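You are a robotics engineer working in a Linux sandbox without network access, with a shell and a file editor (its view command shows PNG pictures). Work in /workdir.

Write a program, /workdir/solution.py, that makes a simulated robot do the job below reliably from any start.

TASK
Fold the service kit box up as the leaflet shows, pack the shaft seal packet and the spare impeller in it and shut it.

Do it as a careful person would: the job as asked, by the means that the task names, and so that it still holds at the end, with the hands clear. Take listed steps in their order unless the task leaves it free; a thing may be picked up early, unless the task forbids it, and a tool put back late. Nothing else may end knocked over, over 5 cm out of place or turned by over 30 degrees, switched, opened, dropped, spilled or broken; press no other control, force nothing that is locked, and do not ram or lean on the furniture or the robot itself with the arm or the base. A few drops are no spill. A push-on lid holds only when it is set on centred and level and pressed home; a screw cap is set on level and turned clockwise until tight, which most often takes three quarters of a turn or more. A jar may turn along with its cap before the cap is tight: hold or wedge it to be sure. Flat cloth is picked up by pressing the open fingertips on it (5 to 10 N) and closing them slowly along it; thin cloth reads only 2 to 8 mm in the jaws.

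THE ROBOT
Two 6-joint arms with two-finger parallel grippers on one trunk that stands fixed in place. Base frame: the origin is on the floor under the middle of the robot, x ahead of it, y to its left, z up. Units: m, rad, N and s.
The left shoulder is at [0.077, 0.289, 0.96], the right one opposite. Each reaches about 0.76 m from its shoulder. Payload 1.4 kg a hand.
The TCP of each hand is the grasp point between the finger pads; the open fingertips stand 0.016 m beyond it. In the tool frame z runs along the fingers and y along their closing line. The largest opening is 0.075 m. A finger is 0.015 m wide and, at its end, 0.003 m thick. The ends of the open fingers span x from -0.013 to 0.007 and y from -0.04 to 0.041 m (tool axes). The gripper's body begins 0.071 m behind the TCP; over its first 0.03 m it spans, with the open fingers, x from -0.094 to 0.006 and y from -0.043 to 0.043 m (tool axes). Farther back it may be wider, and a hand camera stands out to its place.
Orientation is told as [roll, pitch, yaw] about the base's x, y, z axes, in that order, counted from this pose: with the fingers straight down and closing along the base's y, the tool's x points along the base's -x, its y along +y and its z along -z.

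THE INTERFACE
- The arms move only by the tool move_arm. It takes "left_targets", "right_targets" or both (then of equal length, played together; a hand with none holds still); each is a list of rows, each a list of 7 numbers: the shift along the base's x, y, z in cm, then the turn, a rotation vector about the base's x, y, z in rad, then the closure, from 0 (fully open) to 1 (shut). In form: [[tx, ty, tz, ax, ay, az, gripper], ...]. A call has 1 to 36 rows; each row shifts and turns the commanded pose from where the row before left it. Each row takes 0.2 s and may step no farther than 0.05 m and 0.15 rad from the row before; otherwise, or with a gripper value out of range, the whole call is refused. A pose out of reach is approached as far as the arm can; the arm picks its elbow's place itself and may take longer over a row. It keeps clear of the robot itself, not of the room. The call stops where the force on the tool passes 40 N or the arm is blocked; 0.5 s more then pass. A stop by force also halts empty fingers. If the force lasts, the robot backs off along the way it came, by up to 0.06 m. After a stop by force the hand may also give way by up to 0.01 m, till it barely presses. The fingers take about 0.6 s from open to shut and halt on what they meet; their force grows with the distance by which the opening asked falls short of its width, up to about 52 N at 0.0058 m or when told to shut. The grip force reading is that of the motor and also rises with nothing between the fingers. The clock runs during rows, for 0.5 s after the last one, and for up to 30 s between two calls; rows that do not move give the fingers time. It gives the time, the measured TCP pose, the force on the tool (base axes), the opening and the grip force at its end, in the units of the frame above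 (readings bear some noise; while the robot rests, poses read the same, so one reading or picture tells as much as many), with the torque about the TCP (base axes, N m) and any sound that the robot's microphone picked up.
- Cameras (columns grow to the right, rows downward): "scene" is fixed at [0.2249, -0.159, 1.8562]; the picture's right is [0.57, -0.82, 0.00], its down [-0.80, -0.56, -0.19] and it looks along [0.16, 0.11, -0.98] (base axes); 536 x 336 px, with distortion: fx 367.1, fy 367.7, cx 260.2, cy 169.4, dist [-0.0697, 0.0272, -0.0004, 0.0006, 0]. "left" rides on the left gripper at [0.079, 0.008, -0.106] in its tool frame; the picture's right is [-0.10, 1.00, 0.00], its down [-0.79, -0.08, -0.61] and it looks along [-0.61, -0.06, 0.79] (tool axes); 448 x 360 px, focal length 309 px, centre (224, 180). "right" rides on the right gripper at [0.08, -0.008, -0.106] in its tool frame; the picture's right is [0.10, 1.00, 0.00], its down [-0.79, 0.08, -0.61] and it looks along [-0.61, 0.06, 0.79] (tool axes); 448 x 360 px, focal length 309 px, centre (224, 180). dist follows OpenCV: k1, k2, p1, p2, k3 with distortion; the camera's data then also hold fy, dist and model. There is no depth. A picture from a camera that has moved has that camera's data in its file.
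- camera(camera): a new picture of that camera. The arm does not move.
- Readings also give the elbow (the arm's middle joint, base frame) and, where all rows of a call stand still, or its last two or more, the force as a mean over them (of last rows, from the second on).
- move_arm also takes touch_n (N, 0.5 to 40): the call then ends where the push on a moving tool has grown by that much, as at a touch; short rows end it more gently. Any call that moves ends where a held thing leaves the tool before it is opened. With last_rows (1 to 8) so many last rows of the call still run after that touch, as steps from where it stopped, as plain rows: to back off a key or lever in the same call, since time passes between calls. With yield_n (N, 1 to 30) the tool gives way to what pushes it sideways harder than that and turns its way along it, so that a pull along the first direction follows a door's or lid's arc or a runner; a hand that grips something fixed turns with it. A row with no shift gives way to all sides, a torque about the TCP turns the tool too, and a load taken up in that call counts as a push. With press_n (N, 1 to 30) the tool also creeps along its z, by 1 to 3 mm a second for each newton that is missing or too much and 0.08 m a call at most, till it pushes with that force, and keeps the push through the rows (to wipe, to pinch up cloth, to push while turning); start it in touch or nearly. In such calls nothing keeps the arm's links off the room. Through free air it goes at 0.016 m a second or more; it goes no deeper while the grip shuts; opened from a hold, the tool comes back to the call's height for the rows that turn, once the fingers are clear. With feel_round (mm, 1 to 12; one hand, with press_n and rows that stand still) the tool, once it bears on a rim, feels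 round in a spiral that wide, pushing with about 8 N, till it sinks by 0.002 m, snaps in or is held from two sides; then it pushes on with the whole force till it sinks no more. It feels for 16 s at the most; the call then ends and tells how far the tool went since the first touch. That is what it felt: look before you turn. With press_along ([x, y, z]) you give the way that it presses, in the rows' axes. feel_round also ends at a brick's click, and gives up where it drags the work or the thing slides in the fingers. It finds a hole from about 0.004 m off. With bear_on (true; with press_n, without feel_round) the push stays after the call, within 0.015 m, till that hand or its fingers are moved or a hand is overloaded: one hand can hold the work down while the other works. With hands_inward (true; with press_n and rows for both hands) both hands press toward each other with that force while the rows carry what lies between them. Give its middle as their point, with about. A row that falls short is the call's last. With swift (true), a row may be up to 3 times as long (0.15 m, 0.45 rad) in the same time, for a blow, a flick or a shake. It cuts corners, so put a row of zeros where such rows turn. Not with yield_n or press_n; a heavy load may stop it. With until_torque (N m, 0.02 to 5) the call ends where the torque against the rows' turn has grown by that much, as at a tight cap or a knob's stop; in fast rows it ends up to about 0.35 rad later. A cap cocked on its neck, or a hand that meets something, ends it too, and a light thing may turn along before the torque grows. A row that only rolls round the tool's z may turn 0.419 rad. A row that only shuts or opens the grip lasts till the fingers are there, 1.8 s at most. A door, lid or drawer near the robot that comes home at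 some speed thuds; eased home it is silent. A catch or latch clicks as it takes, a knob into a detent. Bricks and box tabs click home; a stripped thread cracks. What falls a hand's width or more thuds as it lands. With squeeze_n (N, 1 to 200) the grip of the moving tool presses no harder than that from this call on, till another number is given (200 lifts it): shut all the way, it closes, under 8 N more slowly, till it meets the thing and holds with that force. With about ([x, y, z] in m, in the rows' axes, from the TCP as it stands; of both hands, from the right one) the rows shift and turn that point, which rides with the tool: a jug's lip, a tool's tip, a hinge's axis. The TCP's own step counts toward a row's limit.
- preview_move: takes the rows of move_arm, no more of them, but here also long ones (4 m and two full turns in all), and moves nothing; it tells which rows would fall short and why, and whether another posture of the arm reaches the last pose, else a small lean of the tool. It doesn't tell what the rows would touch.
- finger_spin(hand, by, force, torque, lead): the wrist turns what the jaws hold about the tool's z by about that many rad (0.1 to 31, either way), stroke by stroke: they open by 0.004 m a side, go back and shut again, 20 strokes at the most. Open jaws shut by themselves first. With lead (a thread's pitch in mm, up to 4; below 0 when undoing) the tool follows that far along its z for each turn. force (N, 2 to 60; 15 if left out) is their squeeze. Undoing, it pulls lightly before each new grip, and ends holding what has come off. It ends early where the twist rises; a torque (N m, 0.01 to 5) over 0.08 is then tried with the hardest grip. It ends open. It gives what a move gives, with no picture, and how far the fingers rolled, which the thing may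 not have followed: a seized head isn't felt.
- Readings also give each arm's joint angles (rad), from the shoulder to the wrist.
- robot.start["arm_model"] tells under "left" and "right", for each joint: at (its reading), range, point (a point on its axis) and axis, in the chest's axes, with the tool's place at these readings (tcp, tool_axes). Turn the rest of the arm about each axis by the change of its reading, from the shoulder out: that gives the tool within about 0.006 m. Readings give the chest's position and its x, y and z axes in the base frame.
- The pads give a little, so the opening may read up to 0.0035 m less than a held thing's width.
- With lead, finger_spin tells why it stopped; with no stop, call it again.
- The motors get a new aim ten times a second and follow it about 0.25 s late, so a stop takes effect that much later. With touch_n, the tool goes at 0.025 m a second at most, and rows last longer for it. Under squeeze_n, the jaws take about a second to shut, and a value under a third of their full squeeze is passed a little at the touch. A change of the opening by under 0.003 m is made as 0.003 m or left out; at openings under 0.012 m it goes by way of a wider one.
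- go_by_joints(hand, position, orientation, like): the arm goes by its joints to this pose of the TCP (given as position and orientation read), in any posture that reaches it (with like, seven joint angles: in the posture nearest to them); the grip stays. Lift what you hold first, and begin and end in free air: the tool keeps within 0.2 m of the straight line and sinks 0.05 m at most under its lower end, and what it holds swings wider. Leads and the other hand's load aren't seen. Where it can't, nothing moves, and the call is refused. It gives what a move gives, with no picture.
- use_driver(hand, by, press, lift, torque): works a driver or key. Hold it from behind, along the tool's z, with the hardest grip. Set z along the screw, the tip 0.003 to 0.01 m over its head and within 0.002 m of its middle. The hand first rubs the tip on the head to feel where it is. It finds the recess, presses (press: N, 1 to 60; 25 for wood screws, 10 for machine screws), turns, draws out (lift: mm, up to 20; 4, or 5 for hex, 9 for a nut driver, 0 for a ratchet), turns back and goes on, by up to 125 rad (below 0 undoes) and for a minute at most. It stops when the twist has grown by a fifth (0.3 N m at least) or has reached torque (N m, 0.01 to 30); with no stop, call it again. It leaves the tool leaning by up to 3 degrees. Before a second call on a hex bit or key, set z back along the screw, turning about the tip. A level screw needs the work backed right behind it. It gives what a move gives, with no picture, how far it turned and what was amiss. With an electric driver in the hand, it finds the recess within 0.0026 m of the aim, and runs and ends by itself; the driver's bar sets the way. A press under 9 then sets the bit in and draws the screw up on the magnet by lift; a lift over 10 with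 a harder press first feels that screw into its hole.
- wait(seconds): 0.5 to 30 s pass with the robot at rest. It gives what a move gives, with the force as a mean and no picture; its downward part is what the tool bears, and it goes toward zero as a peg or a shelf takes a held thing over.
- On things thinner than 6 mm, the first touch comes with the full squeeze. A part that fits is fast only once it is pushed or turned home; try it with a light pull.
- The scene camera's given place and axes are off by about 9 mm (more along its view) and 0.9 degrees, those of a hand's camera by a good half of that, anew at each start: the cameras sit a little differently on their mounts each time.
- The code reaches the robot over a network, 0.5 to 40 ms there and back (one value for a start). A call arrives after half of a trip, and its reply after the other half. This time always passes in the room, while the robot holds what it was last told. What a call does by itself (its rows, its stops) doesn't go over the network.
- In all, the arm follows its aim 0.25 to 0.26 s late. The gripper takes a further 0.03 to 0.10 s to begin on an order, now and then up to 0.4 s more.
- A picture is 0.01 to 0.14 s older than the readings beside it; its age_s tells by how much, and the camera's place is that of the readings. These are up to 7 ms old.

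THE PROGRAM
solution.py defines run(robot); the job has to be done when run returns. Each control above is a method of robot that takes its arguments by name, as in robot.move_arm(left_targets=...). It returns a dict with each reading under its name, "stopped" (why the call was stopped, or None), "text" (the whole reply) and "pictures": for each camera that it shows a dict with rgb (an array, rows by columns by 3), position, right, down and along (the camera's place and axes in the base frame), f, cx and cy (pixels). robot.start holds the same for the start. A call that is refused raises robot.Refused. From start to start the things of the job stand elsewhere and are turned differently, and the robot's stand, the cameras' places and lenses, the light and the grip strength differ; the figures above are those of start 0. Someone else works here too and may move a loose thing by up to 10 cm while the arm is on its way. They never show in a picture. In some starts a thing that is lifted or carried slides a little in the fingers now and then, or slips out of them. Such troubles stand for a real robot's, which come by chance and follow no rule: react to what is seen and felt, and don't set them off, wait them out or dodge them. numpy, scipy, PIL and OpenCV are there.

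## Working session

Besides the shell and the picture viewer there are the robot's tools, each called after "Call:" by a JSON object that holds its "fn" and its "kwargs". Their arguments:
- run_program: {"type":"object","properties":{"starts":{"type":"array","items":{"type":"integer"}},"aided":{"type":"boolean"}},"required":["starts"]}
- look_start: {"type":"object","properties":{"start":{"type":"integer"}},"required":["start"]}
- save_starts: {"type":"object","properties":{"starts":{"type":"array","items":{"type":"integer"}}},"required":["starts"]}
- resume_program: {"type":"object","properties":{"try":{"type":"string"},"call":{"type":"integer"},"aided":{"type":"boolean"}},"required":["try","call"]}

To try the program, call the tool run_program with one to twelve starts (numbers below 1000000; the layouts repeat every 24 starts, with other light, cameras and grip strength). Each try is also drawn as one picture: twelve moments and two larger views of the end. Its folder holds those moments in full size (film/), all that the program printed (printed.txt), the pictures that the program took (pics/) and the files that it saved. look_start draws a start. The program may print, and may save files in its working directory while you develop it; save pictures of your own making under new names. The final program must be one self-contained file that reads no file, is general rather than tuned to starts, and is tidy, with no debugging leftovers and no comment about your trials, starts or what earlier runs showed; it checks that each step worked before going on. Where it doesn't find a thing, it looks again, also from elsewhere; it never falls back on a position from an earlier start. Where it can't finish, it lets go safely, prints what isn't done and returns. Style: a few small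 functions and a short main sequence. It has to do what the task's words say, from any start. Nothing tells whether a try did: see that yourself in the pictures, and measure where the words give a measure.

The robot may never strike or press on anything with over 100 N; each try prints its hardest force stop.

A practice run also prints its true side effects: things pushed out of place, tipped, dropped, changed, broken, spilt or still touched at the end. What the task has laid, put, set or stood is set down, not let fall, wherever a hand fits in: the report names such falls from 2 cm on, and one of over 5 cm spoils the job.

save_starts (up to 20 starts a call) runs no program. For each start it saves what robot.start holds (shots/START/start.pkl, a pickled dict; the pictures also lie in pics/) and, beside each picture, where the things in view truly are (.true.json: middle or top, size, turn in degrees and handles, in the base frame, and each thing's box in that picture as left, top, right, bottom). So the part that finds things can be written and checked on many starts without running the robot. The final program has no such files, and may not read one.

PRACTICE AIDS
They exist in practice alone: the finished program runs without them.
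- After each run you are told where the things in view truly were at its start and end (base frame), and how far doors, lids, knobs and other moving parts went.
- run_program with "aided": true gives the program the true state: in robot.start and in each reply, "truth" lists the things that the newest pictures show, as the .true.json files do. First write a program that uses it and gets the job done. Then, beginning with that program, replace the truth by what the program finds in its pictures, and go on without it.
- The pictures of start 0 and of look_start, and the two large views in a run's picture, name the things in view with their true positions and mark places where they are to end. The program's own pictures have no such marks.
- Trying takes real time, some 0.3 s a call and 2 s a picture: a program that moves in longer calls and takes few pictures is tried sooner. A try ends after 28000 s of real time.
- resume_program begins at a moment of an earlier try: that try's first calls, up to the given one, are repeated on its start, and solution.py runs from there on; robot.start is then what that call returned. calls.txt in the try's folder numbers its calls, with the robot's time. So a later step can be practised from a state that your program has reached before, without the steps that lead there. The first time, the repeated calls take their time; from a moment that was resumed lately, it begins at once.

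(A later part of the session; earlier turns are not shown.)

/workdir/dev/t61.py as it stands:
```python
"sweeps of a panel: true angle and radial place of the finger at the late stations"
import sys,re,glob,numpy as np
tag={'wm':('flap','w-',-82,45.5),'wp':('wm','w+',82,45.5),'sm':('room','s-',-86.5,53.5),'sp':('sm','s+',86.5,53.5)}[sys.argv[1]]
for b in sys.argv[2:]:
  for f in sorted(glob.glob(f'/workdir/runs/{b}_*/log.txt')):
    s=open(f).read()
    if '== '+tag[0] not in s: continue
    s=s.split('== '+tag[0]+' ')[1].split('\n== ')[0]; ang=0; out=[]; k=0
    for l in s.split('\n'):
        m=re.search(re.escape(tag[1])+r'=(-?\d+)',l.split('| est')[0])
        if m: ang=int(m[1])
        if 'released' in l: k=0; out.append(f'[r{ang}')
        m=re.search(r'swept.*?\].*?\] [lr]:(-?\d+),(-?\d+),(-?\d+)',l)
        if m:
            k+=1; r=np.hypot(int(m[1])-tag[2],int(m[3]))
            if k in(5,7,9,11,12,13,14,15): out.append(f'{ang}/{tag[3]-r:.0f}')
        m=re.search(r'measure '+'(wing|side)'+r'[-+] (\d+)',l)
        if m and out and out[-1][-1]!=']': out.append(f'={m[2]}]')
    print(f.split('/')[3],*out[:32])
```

```bash
cd /workdir; python dev/t61.py wm 130 | cut -c1-200; awk '/== flap /,/== wm /' runs/130_start1222/log.txt | cut -c1-150 | head -62
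```

```text
130_start1218 [r11 48/4 84/4 88/11 90/20 85/26 67/42 67/42 67/42 =47] [r49 58/5 80/7 94/10 111/12 122/13 139/13 139/13 139/13 =90] [r94 94/-145 94/-127 94/-120 94/-109 94/-103 94/-94 94/-94 94/-94 =90
130_start1219 [r12 60/6 83/7 80/15 76/26 71/31 67/43 67/44 67/44 =43] [r44 55/7 82/8 92/11 112/14 121/14 134/14 137/14 137/14 =90] [r94 94/-143 94/-128 94/-123 94/-110 94/-103 94/-96 94/-96 94/-96 =90
130_start1220 [r11 57/4 83/5 84/14 72/28 70/34 67/43 67/44 67/44 =43] [r44 58/6 83/7 97/8 116/10 126/10 137/11 137/11 137/11 =95] [r92 92/-141 92/-130 92/-125 92/-113 92/-102 92/-94 92/-94 92/-94 =90]
130_start1221 [r10 52/5 82/6 88/12 88/21 86/26 67/42 67/43 67/43 =47] [r48 57/5 82/7 94/11 102/17 112/18 134/19 134/19 135/19 =90] [r89 89/-146 89/-128 89/-120 89/-107 89/-102 89/-94 89/-94 89/-94 =90
130_start1222 [r10 48/4 86/4 82/14 72/27 72/31 67/42 67/43 67/43 =43] [r44 58/3 82/7 86/15 81/24 71/31 67/43 67/43 67/43 =46] [r47 57/6 84/5 87/12 87/21 76/31 67/42 67/42 67/42 =48] [r49 59/5
130_start1223 [r16 55/8 78/8 90/10 113/12 123/12 137/14 141/14 141/14 =90] [r91 91/-144 91/-129 91/-119 91/-111 91/-101 91/-92 91/-92 91/-92 =86]
130_start1224 [r7 48/2 93/2 94/11 75/26 69/32 67/42 67/42 67/42 =50] [r51 56/4 80/8 98/9 115/10 123/11 140/12 140/12 140/12 =90] [r94 94/-145 94/-129 94/-122 94/-106 94/-100 94/-93 94/-93 94/-93 =90]
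130_start1226 [r50 50/6 80/9 99/9 114/11 124/11 133/12 133/12 133/12 =90] [r92 92/-145 92/-128 92/-120 92/-110 92/-104 92/-93 92/-94 92/-93 =89]
130_start1228 [r12 63/6 76/7 84/12 110/13 121/13 139/14 139/14 139/14 =90] [r91 91/-145 91/-128 91/-121 91/-109 91/-101 91/-90 91/-90 91/-90 =89]
130_start1231 [r8 52/3 92/1 100/11 74/29 69/36 65/43 65/43 65/43 =52] [r52 54/4 83/7 102/9 119/10 129/9 139/12 139/12 139/12 =89] [r99 99/-144 99/-127 99/-121 99/-106 99/-99 99/-94 99/-94 99/-94 =90]
130_start1235 [r16 54/6 75/8 86/12 99/15 119/16 137/16 141/16 141/16 =86] [r94 94/-130 94/-135 94/-127 94/-117 94/-102 94/-92 94/-92 94/-92 =89]
130_start1240 [r24 58/10 64/11 85/14 109/14 119/15 137/16 137/16 139/16 =90] [r88 88/-144 88/-128 88/-121 88/-108 88/-100 88/-95 88/-95 88/-95 =90]
381 == flap box[395  52 742] 24 t0 s+=89 be+=87 fr=90 s-=89 be-=88 tp=86 fe+=90 fe-=90 in=94 fl=58 | est[408.7  59.6 741.8  27.1] s-=91 s+=91 fe-=90 f
bring wing- [408.7  59.6  27.1] [491.8   8.3  38.1]
see packet scene [ 596.3 -176. ] 20 0.98
see impeller scene [674.1  -4.4] 0 0.98
slide left 1.47 [-86.5  48.   26.5] [ 50.6 -83.5   0. ] 11
search 0.61 0.95 0.9
look left 0.95 [-7.  -9.  -4.2]
387 nipped l:-86,48,26 P-0,0,-1 w2.4 g25 box[398  61 742] 28 t0
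388 hold l:-86,49,26 P-0,0,-1 w2.4 g25
389 slid l:-45,-52,28 P0,0,-1 w2.4 g26 box[474  -6 744] 34 t0
look left 0.92 [3.  8.  4.2]
share 1.73 right (-8, 0, -12, -28) hold [ 80.  220.    4.2] [-1.5  1.5 -9.8] [-6.9  6.9  2.1]
look left 0.74 [ 0.5 -2.3  0.2]
396 hold l:83,219,1 P-1,1,-18 w74.8 g0
look right 0.91 [-0.6  1.2  0.2]
399 at edge r:-124,203,0 P5,1,-4 w75.0 g0
400 lifted 0 -62 r:-40,200,49 P1,0,-1 w75.0 g0
401 at edge r:-124,204,1 P6,0,-3 w75.0 g0
402 lifted 42 11 r:-119,204,19 P9,-1,1 w75.0 g0 w-=23
404 dwelt r:-117,203,23 P10,-0,-0 w75.0 g0 w-=28
405 released r:-139,204,1 P0,1,-2 w75.0 g0 w-=10
406 swept [-125.   207.     3.2] [0. 0. 0.] r:-126,206,4 P0,-0,1 w75.0 g0
407 swept [-122.5  207.     9.9] [-0.   0.  -0.1] r:-121,205,10 P5,0,3 w75.0 g0 w-=18
408 swept [-118.6  207.    17.1] [0.1 0.  0. ] r:-119,204,16 P6,0,2 w75.0 g0 w-=25
409 swept [-113.7  207.    25. ] [0.2 0.  0.2] r:-115,205,23 P5,-0,2 w75.0 g0 w-=36
410 swept [-107.7  207.    31.5] [0.4 0.2 0.5] r:-110,205,30 P4,-0,3 w75.0 g0 w-=48
411 swept [-100.5  207.    34. ] [-0.4  0.4 -0.3] r:-92,205,40 P4,1,0 w67.5 g2 w-=75
412 swept [-92.2 207.   35.2] [-1.1  0.5 -1. ] r:-84,206,41 P3,1,-1 w56.5 g1 w-=86
413 swept [-85.3 207.   35.1] [-1.3  0.6 -1.3] r:-83,206,37 P3,1,-2 w44.5 g0 w-=88
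414 swept [-79.5 207.   35.2] [-0.9  0.6 -1.3] r:-85,206,31 P3,1,-1 w31.7 g1 w-=82
415 swept [-73.5 207.   35. ] [-0.2  0.7 -1.7] r:-86,206,24 P4,0,-1 w26.2 g2 w-=78
416 swept [-67.4 207.   34. ] [ 0.6  0.9 -2.2] r:-87,205,18 P4,-0,-1 w26.2 g2 w-=72
417 swept [-61.3 207.   31.9] [ 1.1  1.1 -2.6] r:-86,204,14 P6,1,-4 w26.2 g1
418 swept [-55.9 207.   28.3] [ 1.   1.5 -2.4] r:-84,202,3 P4,-0,-0 w26.2 g2 w-=67
419 swept [-55.9 207.   28.3] [ 0.9  1.9 -2.2] r:-83,202,2 P4,-0,-0 w26.2 g2
420 swept [-55.9 207.   28.3] [ 0.8  2.2 -1.9] r:-83,202,2 P4,1,-0 w26.2 g2
420 held r:-83,202,2 P4,1,-0 w26.2 g2
447 held r:-86,201,-1 P6,1,-17 w25.9 g0 w-=60
coarse 50.0 look right 0.87 [ 0.8 -0.3 -0.2]
measure wing- 43
451 SETBACK the wing- does not stay folded l:44,489,190 P0,-0,-2 w75.0 g0 box[477  -7 742] 34 t0 w-=44
again [485.8  -5.4 740. ] 33.92946673540052 0.95
peer right 0.87 [270.   0.]
coarse 40.0 look right 0.82 [-0.7 -4.1 -0.1]
measure wing- 46
share 1.81 right (-8, 0, -12, -28) hold [ 80.  205.    4.2] [-1.8  1.  -9.8] [-8.5  4.9  2.1]
look left 0.71 [-0.6  1.4  0.1]
458 hold l:83,204,1 P-1,1,-18 w74.9 g0
look right 0.9 [ 0.1  2.1 -0.2]
461 released r:-141,207,3 P-0,-0,0 w75.0 g0
462 swept [-125.   207.     3.2] [0. 0. 0.] r:-133,206,2 P1,-0,-0 w75.0 g0
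463 swept [-122.5  207.     9.9] [0.1 0.  0.1] r:-124,207,9 P-0,-0,-0 w75.0 g0
464 swept [-118.6  207.    17.1] [0.1 0.  0.2] r:-121,208,18 P0,-0,0 w75.0 g0
465 swept [-113.7  207.    25. ] [0.  0.  0.1] r:-114,209,27 P0,-0,0 w75.0 g0
466 swept [-107.7  207.    31.5] [-0.1 -0.2 -0.3] r:-106,209,35 P1,-1,1 w75.0 g0 w-=58
467 swept [-100.5  207.    34. ] [-0.3 -0.4 -0.8] r:-99,209,38 P2,-1,0 w67.4 g0 w-=68
468 swept [-92.2 207.   35.2] [-0.8 -0.4 -1.1] r:-87,207,38 P3,-0,-0 w54.6 g1 w-=82
469 swept [-85.3 207.   35.1] [-0.9 -0.4 -1.3] r:-84,207,36 P3,-1,0 w43.5 g1 w-=86
470 swept [-79.5 207.   35.2] [-0.5 -0.2 -1.3] r:-84,205,30 P3,-1,1 w29.7 g1
471 swept [-73.5 207.   35. ] [ 0.1 -0.  -1.6] r:-84,205,28 P4,0,-2 w26.0 g2
472 swept [-67.4 207.   34. ] [ 0.8  0.3 -2.1] r:-85,203,21 P5,-0,-2 w26.0 g2 w-=81
473 swept [-61.3 207.   31.9] [ 1.3  0.7 -2.6] r:-86,202,14 P5,0,-3 w26.0 g2 w-=71
```

```bash
cd /workdir; awk '/== flap /,/== wm /' runs/127_start1201/log.txt | grep -E 'swept|held|released' | cut -c1-150 | head -17; awk '/== flap /,/== wm /' runs/127_start1217/log.txt | grep -E 'swept|held|released' | cut -c1-150 | head -17;  awk '/== flap /,/== wm /' runs/130_start1228/log.txt | grep -E 'share|swept|held|released' | cut -c1-150 | head -19; awk '/== wm /,/== wp /' runs/130_start1228/log.txt | grep -E 'share|swept|held|released' | cut -c1-150 | head -19
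```

```text
397 released r:-136,196,3 P1,1,-3 w75.0 g0 w-=6 w+=-0
398 swept [-125.   195.     2.6] [0. 0. 0.] r:-126,196,3 P1,0,-1 w75.0 g0
399 swept [-122.5  195.     9.3] [0.1 0.  0.1] r:-122,196,8 P6,0,2 w75.0 g0 w-=11
400 swept [-118.6  195.    16.5] [0.2 0.  0.4] r:-120,195,14 P7,-0,2 w75.0 g0 w-=19
401 swept [-113.7  195.    24.4] [0.7 0.  0.8] r:-119,195,20 P6,-1,3 w75.0 g0 w-=23
402 swept [-107.7  195.    30.9] [ 0.9 -0.   0.5] r:-109,195,34 P6,1,-1 w75.0 g0 w-=48
403 swept [-100.5  195.    33.4] [ 0.5 -0.  -0.4] r:-96,195,40 P6,1,-2 w67.3 g2 w-=69
404 swept [-92.2 195.   34.6] [-0.8 -0.  -1.7] r:-78,195,44 P5,1,-3 w56.4 g2 w-=93
405 swept [-85.3 195.   34.5] [-1.5 -0.  -2.2] r:-78,195,39 P3,0,-2 w42.6 g1 w-=97
406 swept [-79.5 195.   34.6] [-1.   0.1 -1.4] r:-85,193,28 P3,0,-1 w31.2 g2 w-=82
407 swept [-73.5 195.   34.4] [ 0.1  0.4 -0.2] r:-85,192,24 P5,1,-3 w25.6 g1
408 swept [-67.4 195.   33.4] [1.2 0.7 0.9] r:-80,192,25 P6,2,-3 w25.8 g2 w-=95
409 swept [-61.3 195.   31.3] [2.1 1.  1.9] r:-72,192,23 P7,2,-3 w25.8 g2 w-=114
410 swept [-55.9 195.   27.7] [2.1 0.9 2. ] r:-65,192,20 P7,2,-1 w25.8 g2 w-=133
411 swept [-55.9 195.   27.7] [1.9 0.9 2.1] r:-54,195,27 P4,1,0 w25.6 g1 w-=141
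412 swept [-55.9 195.   27.7] [-0.2  0.5  0.5] r:-32,199,41 P1,-1,1 w25.5 g0 w-=76
412 held r:-32,199,41 P1,-1,1 w25.5 g0
403 released r:-138,196,2 P0,0,-1 w75.0 g0 w-=13
404 swept [-125.   195.     2.6] [0. 0. 0.] r:-128,195,3 P1,0,-1 w75.0 g0
405 swept [-122.5  195.     9.3] [0. 0. 0.] r:-121,195,8 P6,0,1 w75.0 g0 w-=18
406 swept [-118.6  195.    16.5] [-0.  0. -0.] r:-118,195,17 P6,0,1 w75.0 g0 w-=30
407 swept [-113.7  195.    24.4] [0. 0. 0.] r:-114,194,23 P5,0,1 w75.0 g0 w-=39
408 swept [-107.7  195.    30.9] [-0.6  0.1 -0.4] r:-101,194,34 P4,1,-1 w75.0 g0 w-=63
409 swept [-100.5  195.    33.4] [-0.9  0.1 -0.7] r:-98,195,36 P4,1,-1 w67.2 g1 w-=68
410 swept [-92.2 195.   34.6] [-0.9  0.2 -0.9] r:-91,194,37 P4,1,-3 w56.3 g2 w-=74
411 swept [-85.3 195.   34.5] [-0.9  0.3 -0.8] r:-85,194,34 P5,2,-4 w45.6 g2 w-=80
412 swept [-79.5 195.   34.6] [-0.3  0.4 -0.2] r:-86,194,29 P4,1,-2 w32.1 g2 w-=78
413 swept [-73.5 195.   34.4] [0.7 0.5 0.7] r:-85,194,28 P6,1,-3 w26.7 g1 w-=81
414 swept [-67.4 195.   33.4] [1.6 0.6 1.3] r:-77,194,28 P8,2,-4 w26.9 g2 w-=99
415 swept [-61.3 195.   31.3] [2.2 0.7 1.9] r:-70,193,26 P8,2,-4 w26.9 g2 w-=118
416 swept [-55.9 195.   27.7] [2.1 0.7 2. ] r:-58,195,25 P6,1,-2 w26.5 g2 w-=139
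417 swept [-55.9 195.   27.7] [0.9 0.4 1.2] r:-43,198,34 P3,0,-1 w26.4 g0 w-=129
418 swept [-55.9 195.   27.7] [-1.4  0.2 -0.4] r:-31,197,40 P-0,-1,-0 w26.4 g0 w-=72
418 held r:-31,197,40 P-0,-1,-0 w26.4 g0
share 1.8 right (-20, 0, -6, -28) hold [ 80.  220.    4.2] [-1.5  1.5 -9.8] [-6.9  6.9  2.1]
365 released r:-139,195,3 P0,1,-2 w75.0 g0 w-=12
366 swept [-125.   195.     2.6] [0. 0. 0.] r:-125,196,3 P0,-0,0 w75.0 g0
367 swept [-122.5  195.     9.3] [-0.  0. -0.] r:-121,195,9 P5,-0,3 w75.0 g1 w-=18
368 swept [-118.6  195.    16.5] [0.1 0.  0.1] r:-118,195,15 P5,-0,2 w75.0 g1 w-=27
369 swept [-113.7  195.    24.4] [0.2 0.  0.2] r:-115,195,23 P5,-1,3 w75.0 g1 w-=37
370 swept [-107.7  195.    30.9] [-0.5 -0.  -0.3] r:-100,195,35 P4,0,1 w75.0 g1 w-=63
371 swept [-100.5  195.    33.4] [-0.8 -0.  -0.6] r:-97,195,36 P3,0,0 w66.9 g2 w-=68
372 swept [-92.2 195.   34.6] [-0.9  0.  -0.9] r:-91,195,37 P4,1,-2 w55.2 g2 w-=76
373 swept [-85.3 195.   34.5] [-0.9  0.  -1.1] r:-85,195,36 P4,1,-3 w44.2 g1 w-=82
374 swept [-79.5 195.   34.6] [-0.7  0.1 -1.2] r:-83,195,33 P4,1,-3 w33.4 g2 w-=84
375 swept [-73.5 195.   34.4] [-0.2  0.1 -1.4] r:-79,194,32 P5,1,-3 w25.8 g2 w-=94
376 swept [-67.4 195.   33.4] [-0.   0.2 -1.5] r:-71,194,31 P4,0,-3 w25.8 g1 w-=110
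377 swept [-61.3 195.   31.3] [ 0.1  0.3 -1.6] r:-66,194,28 P4,1,-5 w25.8 g0 w-=121
378 swept [-55.9 195.   27.7] [-0.   0.3 -1.4] r:-59,194,22 P2,-0,-3 w25.5 g0 w-=139
379 swept [-55.9 195.   27.7] [-0.2  0.4 -1.2] r:-59,194,22 P2,-0,-3 w25.8 g0
380 swept [-55.9 195.   27.7] [-0.3  0.4 -1. ] r:-59,194,22 P2,0,-3 w25.8 g0
380 held r:-59,194,22 P2,0,-3 w25.8 g0
383 held r:-55,194,14 P-0,-1,-2 w25.3 g0 w-=156
share 1.43 left (-20, 180, 6, -18) hold [-30. 197.   3.] [ 1.7  0.  -9.8] [ -0. -10.  -0.]
397 released l:140,195,2 P-0,0,0 w75.0 g0 w+=14
398 swept [125.  195.    2.6] [0. 0. 0.] l:128,195,1 P-1,-0,1 w75.0 g0
399 swept [122.5 195.    9.3] [ 0.1  0.  -0.2] l:120,196,11 P-5,-0,2 w75.0 g0 w+=26
400 swept [118.6 195.   16.5] [ 0.2  0.  -0.3] l:117,196,16 P-5,-0,2 w75.0 g0 w+=33
401 swept [113.7 195.   24.4] [ 0.1  0.  -0.3] l:112,195,22 P-5,-0,2 w75.0 g0 w+=44
402 swept [107.7 195.   30.9] [ 0.3 -0.1  0. ] l:106,196,28 P-4,-0,2 w75.0 g0 w+=55
403 swept [100.5 195.   33.4] [ 0.4 -0.1  0.2] l:99,196,32 P-4,-0,3 w67.6 g2 w+=65
404 swept [ 92.4 195.   34.6] [ 0.7 -0.2 -0. ] l:88,196,36 P-3,-0,0 w56.6 g1 w+=79
405 swept [ 85.3 195.   34.5] [ 0.8 -0.3 -0.3] l:84,196,37 P-3,-0,-0 w42.6 g1 w+=86
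406 swept [ 79.5 195.   34.6] [ 0.8 -0.4 -0.6] l:80,196,37 P-3,-0,-2 w31.3 g1 w+=92
407 swept [ 73.5 195.   34.4] [ 0.6 -0.4 -0.9] l:76,195,37 P-4,-0,-3 w27.6 g1 w+=97
408 swept [ 67.4 195.   33.4] [ 0.5 -0.5 -1.1] l:68,195,35 P-3,-0,-3 w27.6 g1 w+=112
409 swept [ 61.3 195.   31.3] [ 0.5 -0.5 -1.1] l:61,195,32 P-3,-0,-5 w27.6 g1 w+=124
410 swept [ 55.9 195.   27.7] [ 0.8 -0.5 -0.6] l:52,195,23 P-2,-1,-2 w27.4 g0 w+=146
411 swept [ 55.9 195.   27.7] [ 1.2 -0.4 -0.1] l:52,195,23 P-1,-1,-2 w27.4 g0
412 swept [ 55.9 195.   27.7] [ 1.5 -0.4  0.4] l:52,195,23 P-1,-1,-1 w27.4 g0
412 held l:52,195,23 P-1,-1,-1 w27.4 g0
415 held l:48,195,15 P-2,-0,-2 w27.4 g0 w+=161
```

```bash
cd /workdir; for r in 1222 1231 1228; do awk '/== bm /,/== flap /' runs/130_start$r/log.txt | grep -E 'share|swept|held|released|measure|hold' | cut -c1-130 | tail -16; done
```

```text
362 swept [  0.  314.4   2.6] [0. 0. 0.] l:0,314,3 P-0,-0,-2 w74.6 g0
363 swept [  0.  311.8   8.7] [ 0.   0.5 -1.1] l:4,293,13 P-0,-2,-2 w74.7 g0 fl=46
364 swept [  0.  307.7  16.4] [ 0.   1.1 -1.9] l:4,289,16 P0,-1,-1 w74.7 g1 fl=53
365 swept [  0.  302.5  24.7] [ 0.   1.7 -2.4] l:5,287,22 P-0,-1,0 w74.7 g1 fl=58
366 swept [  0.  295.9  30.8] [-0.5  2.2 -2. ] l:6,287,30 P-0,-1,-0 w74.7 g0 fl=61
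367 swept [  0.  288.2  33.1] [-0.6  2.3 -1.8] l:3,283,34 P-1,-1,-1 w63.8 g1 fl=67
368 swept [  0.  279.1  33.9] [-0.8  2.3 -1.7] l:3,278,34 P-0,-2,1 w52.4 g1 fl=72
369 swept [  0.  272.9  33.8] [-0.8  2.3 -1.7] l:0,273,33 P0,-2,3 w38.4 g1 fl=77
370 swept [  0.  266.8  33.7] [-0.9  1.8 -1.9] l:0,272,32 P-0,-3,-0 w27.3 g1 fl=79
371 swept [  0.  260.4  33.3] [-0.8  1.4 -2.1] l:-1,269,28 P1,-3,2 w27.3 g1 fl=83
372 swept [  0.  254.   31.5] [-0.6  0.9 -2.6] l:-2,266,24 P1,-4,1 w27.3 g2 fl=89
373 swept [  0.  247.8  28.4] [-0.4  0.6 -2.9] l:-2,262,20 P-1,-5,-3 w27.3 g2 fl=99
374 swept [  0.  247.8  28.4] [-0.2  0.3 -3. ] l:-2,262,20 P-0,-6,-4 w27.3 g2
375 swept [  0.  247.8  28.4] [-0.   0.1 -3. ] l:-2,262,20 P-0,-6,-4 w27.3 g1 fl=101
376 held l:-2,262,20 P-0,-6,-4 w27.3 g2
measure flap 65
380 swept [  0.  314.4   2.6] [0. 0. 0.] l:2,314,2 P-0,-0,-2 w74.7 g0
381 swept [  0.  311.8   8.7] [ 0.   0.3 -0.7] l:2,300,12 P0,-3,-1 w75.0 g2 fl=30
382 swept [  0.  307.7  16.4] [ 0.   0.7 -1.2] l:1,297,17 P0,-4,-1 w75.0 g2 fl=37
383 swept [  0.  302.5  24.7] [ 0.   1.1 -1.6] l:1,293,22 P0,-3,1 w75.0 g1 fl=46
384 swept [  0.  295.9  30.8] [-0.   1.8 -1.1] l:0,289,27 P1,-2,3 w75.0 g2 fl=55
385 swept [  0.  288.2  33.1] [-0.  2. -1.] l:0,286,32 P0,-2,1 w64.5 g1 fl=60
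386 swept [  0.  279.1  33.9] [-0.1  1.9 -1. ] l:0,280,34 P0,-2,1 w53.1 g2 fl=66
387 swept [  0.  272.9  33.8] [-0.1  1.7 -1. ] l:0,275,33 P0,-3,1 w36.9 g1 fl=73
388 swept [  0.  266.8  33.7] [-0.1  1.3 -1.1] l:0,271,33 P1,-3,1 w26.7 g1 fl=79
389 swept [  0.  260.4  33.3] [-0.1  0.9 -1.4] l:0,267,33 P1,-4,-1 w26.7 g2 fl=85
390 swept [  0.  254.   31.5] [-0.1  0.7 -1.6] l:-0,259,28 P0,-4,-2 w26.4 g1 fl=100
391 swept [  0.  247.8  28.4] [-0.1  0.6 -1.7] l:-0,255,23 P-0,-4,-4 w26.4 g1 fl=113
392 swept [  0.  247.8  28.4] [-0.   0.5 -1.7] l:-0,255,23 P-0,-4,-4 w26.4 g1
393 swept [  0.  247.8  28.4] [-0.   0.5 -1.7] l:-0,253,23 P-0,-4,-4 w26.4 g0 fl=116
394 held l:-0,253,23 P-0,-3,-4 w26.4 g0
measure flap 80
325 swept [  0.  314.4   2.6] [0. 0. 0.] l:3,314,2 P-0,-0,-1 w74.7 g0
326 swept [  0.  311.8   8.7] [ 0.   0.2 -0.5] l:4,305,12 P-0,-5,-1 w75.0 g1 fl=32
327 swept [  0.  307.7  16.4] [ 0.   0.5 -0.9] l:4,302,17 P-0,-5,-1 w75.0 g1 fl=40
328 swept [  0.  302.5  24.7] [ 0.   0.8 -1.1] l:3,297,24 P-0,-3,1 w75.0 g1 fl=50
329 swept [  0.  295.9  30.8] [-0.3  1.3 -0.9] l:4,290,29 P-0,-3,1 w75.0 g1 fl=61
330 swept [  0.  288.2  33.1] [-0.6  1.7 -1.1] l:3,284,34 P-1,-2,-1 w63.7 g1 fl=70
331 swept [  0.  279.1  33.9] [-0.8  1.8 -1.3] l:3,278,35 P-1,-2,-1 w52.7 g1 fl=77
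332 swept [  0.  272.9  33.8] [-1.   1.6 -1.4] l:2,275,35 P-0,-3,0 w40.7 g0 fl=80
333 swept [  0.  266.8  33.7] [-1.1  1.3 -1.5] l:0,271,33 P-1,-4,-2 w27.8 g2 fl=88
334 swept [  0.  260.4  33.3] [-1.1  1.  -1.6] l:-0,265,31 P-1,-4,-2 w27.6 g1 fl=99
335 swept [  0.  254.   31.5] [-1.   1.  -1.6] l:-0,257,28 P-0,-2,-0 w27.6 g1 fl=118
336 swept [  0.  247.8  28.4] [-1.   0.9 -1.7] l:-1,252,25 P-1,-3,-4 w27.6 g1 fl=129
337 swept [  0.  247.8  28.4] [-0.9  1.  -1.6] l:-1,251,24 P-1,-2,-2 w27.6 g0 fl=132
338 swept [  0.  247.8  28.4] [-0.8  1.1 -1.5] l:-1,251,24 P-1,-2,-2 w27.6 g0
339 held l:-1,251,24 P-1,-2,-2 w27.6 g0
measure flap 78
```

```bash
cd /workdir; awk '/== pi /,/pressed/' runs/130_start1223/log.txt | grep -E ' r:' | cut -c1-130 | tail -24; echo; awk '/== pi /,/pressed/' runs/130_start1220/log.txt | grep -E ' r:' | cut -c1-130 | tail -24; grep -B6 -A1 '! 422' runs/130_start1220/log.txt | cut -c1-200; grep -B6 -A1 '! 410' runs/130_start1218/log.txt | cut -c1-200;  grep -B6 -A1 '! 417' runs/130_start1235/log.txt | cut -c1-200
```

```text
616 swept [  0.  -72.  111.7] [ 0.3 -1.2  0.7] r:-1,-69,112 P0,0,-1 w40.0 g0
617 swept [  0.  -72.  111.7] [ 0.4 -1.4  0.7] r:-1,-70,111 P0,-0,-1 w40.0 g0
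618 swept [  0.  -72.  111.7] [ 0.4 -1.6  0.9] r:-1,-70,111 P0,-0,-1 w40.0 g0
618 held r:-1,-70,111 P0,-0,-1 w40.0 g0
619 swept [  0.  -72.  111.7] [0. 0. 0.] r:-2,-68,109 P-0,1,-1 w40.0 g0
620 swept [  0.  -72.  111.7] [ 0.2 -0.3  0.3] r:-2,-68,109 P-0,1,-1 w40.0 g0
621 swept [  0.  -72.  111.7] [ 0.3 -0.6  0.7] r:-2,-69,109 P0,0,-1 w40.0 g0
622 swept [  0.  -72.  111.7] [ 0.4 -0.9  1. ] r:-1,-69,109 P0,0,-0 w40.0 g0
623 swept [  0.  -72.  111.7] [ 0.5 -1.1  1.3] r:-1,-70,109 P0,0,-0 w40.0 g0
624 swept [  0.  -69.8 108.3] [ 0.7 -1.3  1.3] r:-2,-67,109 P1,2,-2 w40.0 g0
625 swept [  0.  -67.2 105.2] [ 0.8 -1.5  1.2] r:-1,-66,106 P1,3,-3 w40.0 g1
626 swept [  0.  -64.9 100.1] [ 0.9 -1.6  1.1] r:-1,-64,101 P1,4,-3 w40.3 g2
627 swept [  0.  -62.2  95.5] [ 1.  -1.5  1. ] r:-1,-63,97 P1,5,-3 w40.3 g2
628 swept [  0.  -59.6  91.7] [ 1.2 -1.3  1.3] r:-2,-62,89 P1,5,-3 w40.3 g2
629 swept [  0.  -58.9  86.4] [ 1.3 -1.   1.4] r:-1,-61,85 P1,6,-3 w40.3 g2
630 swept [  0.  -60.8  76.9] [ 1.3 -1.   0.5] r:-1,-61,85 P2,7,-4 w40.3 g2
631 swept [  0.  -63.   67.4] [ 1.4 -1.1 -1.6] r:-1,-61,84 P3,8,-7 w40.0 g1
632 swept [  0.  -64.6  57.7] [ 0.9 -0.8 -2.8] r:0,-63,79 P3,9,-11 w40.0 g0
633 swept [  0.  -64.6  57.7] [ 0.5 -0.5 -2.9] r:-0,-63,79 P2,9,-12 w40.0 g0
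634 swept [  0.  -64.6  57.7] [ 0.3 -0.3 -3. ] r:-0,-63,79 P2,9,-12 w40.0 g0
634 held r:-0,-63,79 P2,9,-12 w40.0 g0
634 tucked r:-0,-63,79 P2,9,-12 w40.0 g0
635 shifted r:0,-32,66 P-1,-1,1 w56.3 g0 ld=86 fl=42 bk=89
637 pressed r:2,-29,57 P1,-1,-11 w56.6 g0 ld=88 fl=8 bk=90 be+=91

657 swept [  0.  -72.  111.7] [-0.1 -1.1  0.5] r:-0,-70,111 P0,0,-1 w40.0 g0
658 swept [  0.  -72.  111.7] [-0.1 -1.3  0.6] r:-0,-70,111 P0,0,-1 w40.0 g0
659 swept [  0.  -72.  111.7] [-0.1 -1.5  0.6] r:0,-70,111 P0,-0,-1 w40.0 g0
659 held r:0,-70,111 P0,-0,-1 w40.0 g0
660 swept [  0.  -72.  111.7] [0. 0. 0.] r:-0,-68,111 P0,1,-1 w40.0 g0
661 swept [  0.  -72.  111.7] [ 0.  -0.3  0. ] r:-0,-68,111 P0,1,-1 w40.0 g0
662 swept [  0.  -72.  111.7] [ 0.1 -0.6  0.1] r:-0,-69,111 P0,1,-1 w40.0 g0
663 swept [  0.  -72.  111.7] [ 0.1 -0.9  0.1] r:0,-69,111 P0,1,-2 w40.0 g0
664 swept [  0.  -72.  111.7] [ 0.  -1.1  0.2] r:0,-69,111 P0,0,-1 w40.0 g0
665 swept [  0.  -69.8 108.3] [ 0.1 -1.4  0.1] r:-1,-67,110 P0,1,-3 w40.0 g0
666 swept [  0.  -67.2 105.2] [ 0.3 -1.4  0.2] r:-1,-66,104 P0,3,-4 w40.0 g1
667 swept [  0.  -64.9 100.1] [ 0.4 -1.4  0.4] r:-1,-65,98 P0,5,-5 w40.0 g1
668 swept [  0.  -62.2  95.5] [ 0.5 -1.2  0.9] r:-1,-64,92 P0,5,-4 w40.3 g2
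669 swept [  0.  -59.6  91.7] [ 0.6 -1.   1. ] r:-1,-63,90 P1,6,-4 w40.3 g2
670 swept [  0.  -58.9  86.4] [ 0.7 -0.7  1.1] r:-1,-61,86 P1,6,-4 w40.3 g2
671 swept [  0.  -60.8  76.9] [ 0.8 -0.7  0.1] r:-1,-61,84 P2,7,-6 w40.3 g1
672 swept [  0.  -63.   67.4] [ 0.3 -1.  -0.1] r:5,-60,69 P0,6,-3 w40.3 g2
673 swept [  0.  -64.6  57.7] [-0.1 -1.5 -0. ] r:5,-59,57 P0,5,-2 w40.3 g2
674 swept [  0.  -64.6  57.7] [-0.6 -1.9  0.3] r:5,-60,55 P-1,4,-2 w40.3 g2
675 swept [  0.  -64.6  57.7] [-0.9 -2.3  0.7] r:3,-60,55 P-1,4,-1 w40.0 g1
675 held r:3,-60,55 P-1,4,-1 w40.0 g1
675 tucked r:3,-60,55 P-1,4,-1 w40.0 g1
676 shifted r:-1,-32,51 P-1,-1,-1 w56.2 g0 bk=89 ld=93 fl=87 be+=92
678 pressed r:-0,-30,49 P0,-1,-10 w56.2 g0 be+=90
share 1.49 right (-8, 0, -6, -28) hold [ 80.  235.    6.5] [ 1.5 -5.7 -8.1] [-2.1  7.8 -5.9]
look left 0.92 [-0.6  1.   0.2]
415 hold l:75,237,1 P0,0,-17 w74.9 g0
look right 0.54 [ 1.5  3.6 -0. ]
look right 0.95 [ 1.  -0.2  0.2]
421 at edge r:-125,204,-0 P6,0,-3 w74.9 g1
   ! 422 ['stopped in row 21 (left hand): the arm was blocked (hand on something outside); the commanded pose is now the measured one']
422 SETBACK a move was cut short: stopped in row 21 (left hand): the arm was blocked (hand on something outside); the commanded pose is now the measured one l:76,228,5 P0,-0,-0 w74.9 g0 box[557 -54 74
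share 1.86 right (-20, 0, -6, -28) hold [ 80.  220.    4.2] [-1.5  1.5 -9.8] [-6.9  6.9  2.1]
look left 0.76 [ 1.2 -2.4  0.2]
405 hold l:83,219,1 P-0,0,-18 w74.9 g0 box[485 -11 742] 37 t0
look right 0.83 [-1.3 -0.8 -0.5]
408 at edge r:-125,194,1 P6,-0,-3 w74.9 g0
409 lifted 42 14 r:-121,194,16 P9,-2,3 w74.9 g0 w-=15
   ! 410 ['stopped in row 1 (right hand): the arm was blocked (hand on something outside); the commanded pose is now the measured one']
410 SETBACK a move was cut short: stopped in row 1 (right hand): the arm was blocked (hand on something outside); the commanded pose is now the measured one l:81,222,5 P-0,0,-1 w74.9 g0 w-=3
look left 0.94 [1.2 0.2 0.4]
share 1.81 right (-20, 0, -6, -28) hold [ 80.  205.    4.2] [-1.5  1.5 -9.8] [-6.9  6.9  2.1]
look left 0.8 [-1.9 -1.7  0.1]
413 hold l:82,203,-1 P0,-1,-18 w75.0 g0 box[469 -65 742] 39 t0
look right 0.92 [ 0.6  0.2 -0.6]
416 at edge r:-124,192,2 P6,1,-7 w75.0 g0
   ! 417 ['stopped in row 21 (right hand): the arm was blocked (hand on something outside); the commanded pose is now the measured one']
417 SETBACK a move was cut short: stopped in row 21 (right hand): the arm was blocked (hand on something outside); the commanded pose is now the measured one l:77,206,5 P-0,0,-1 w75.0 g0 w-=1
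```

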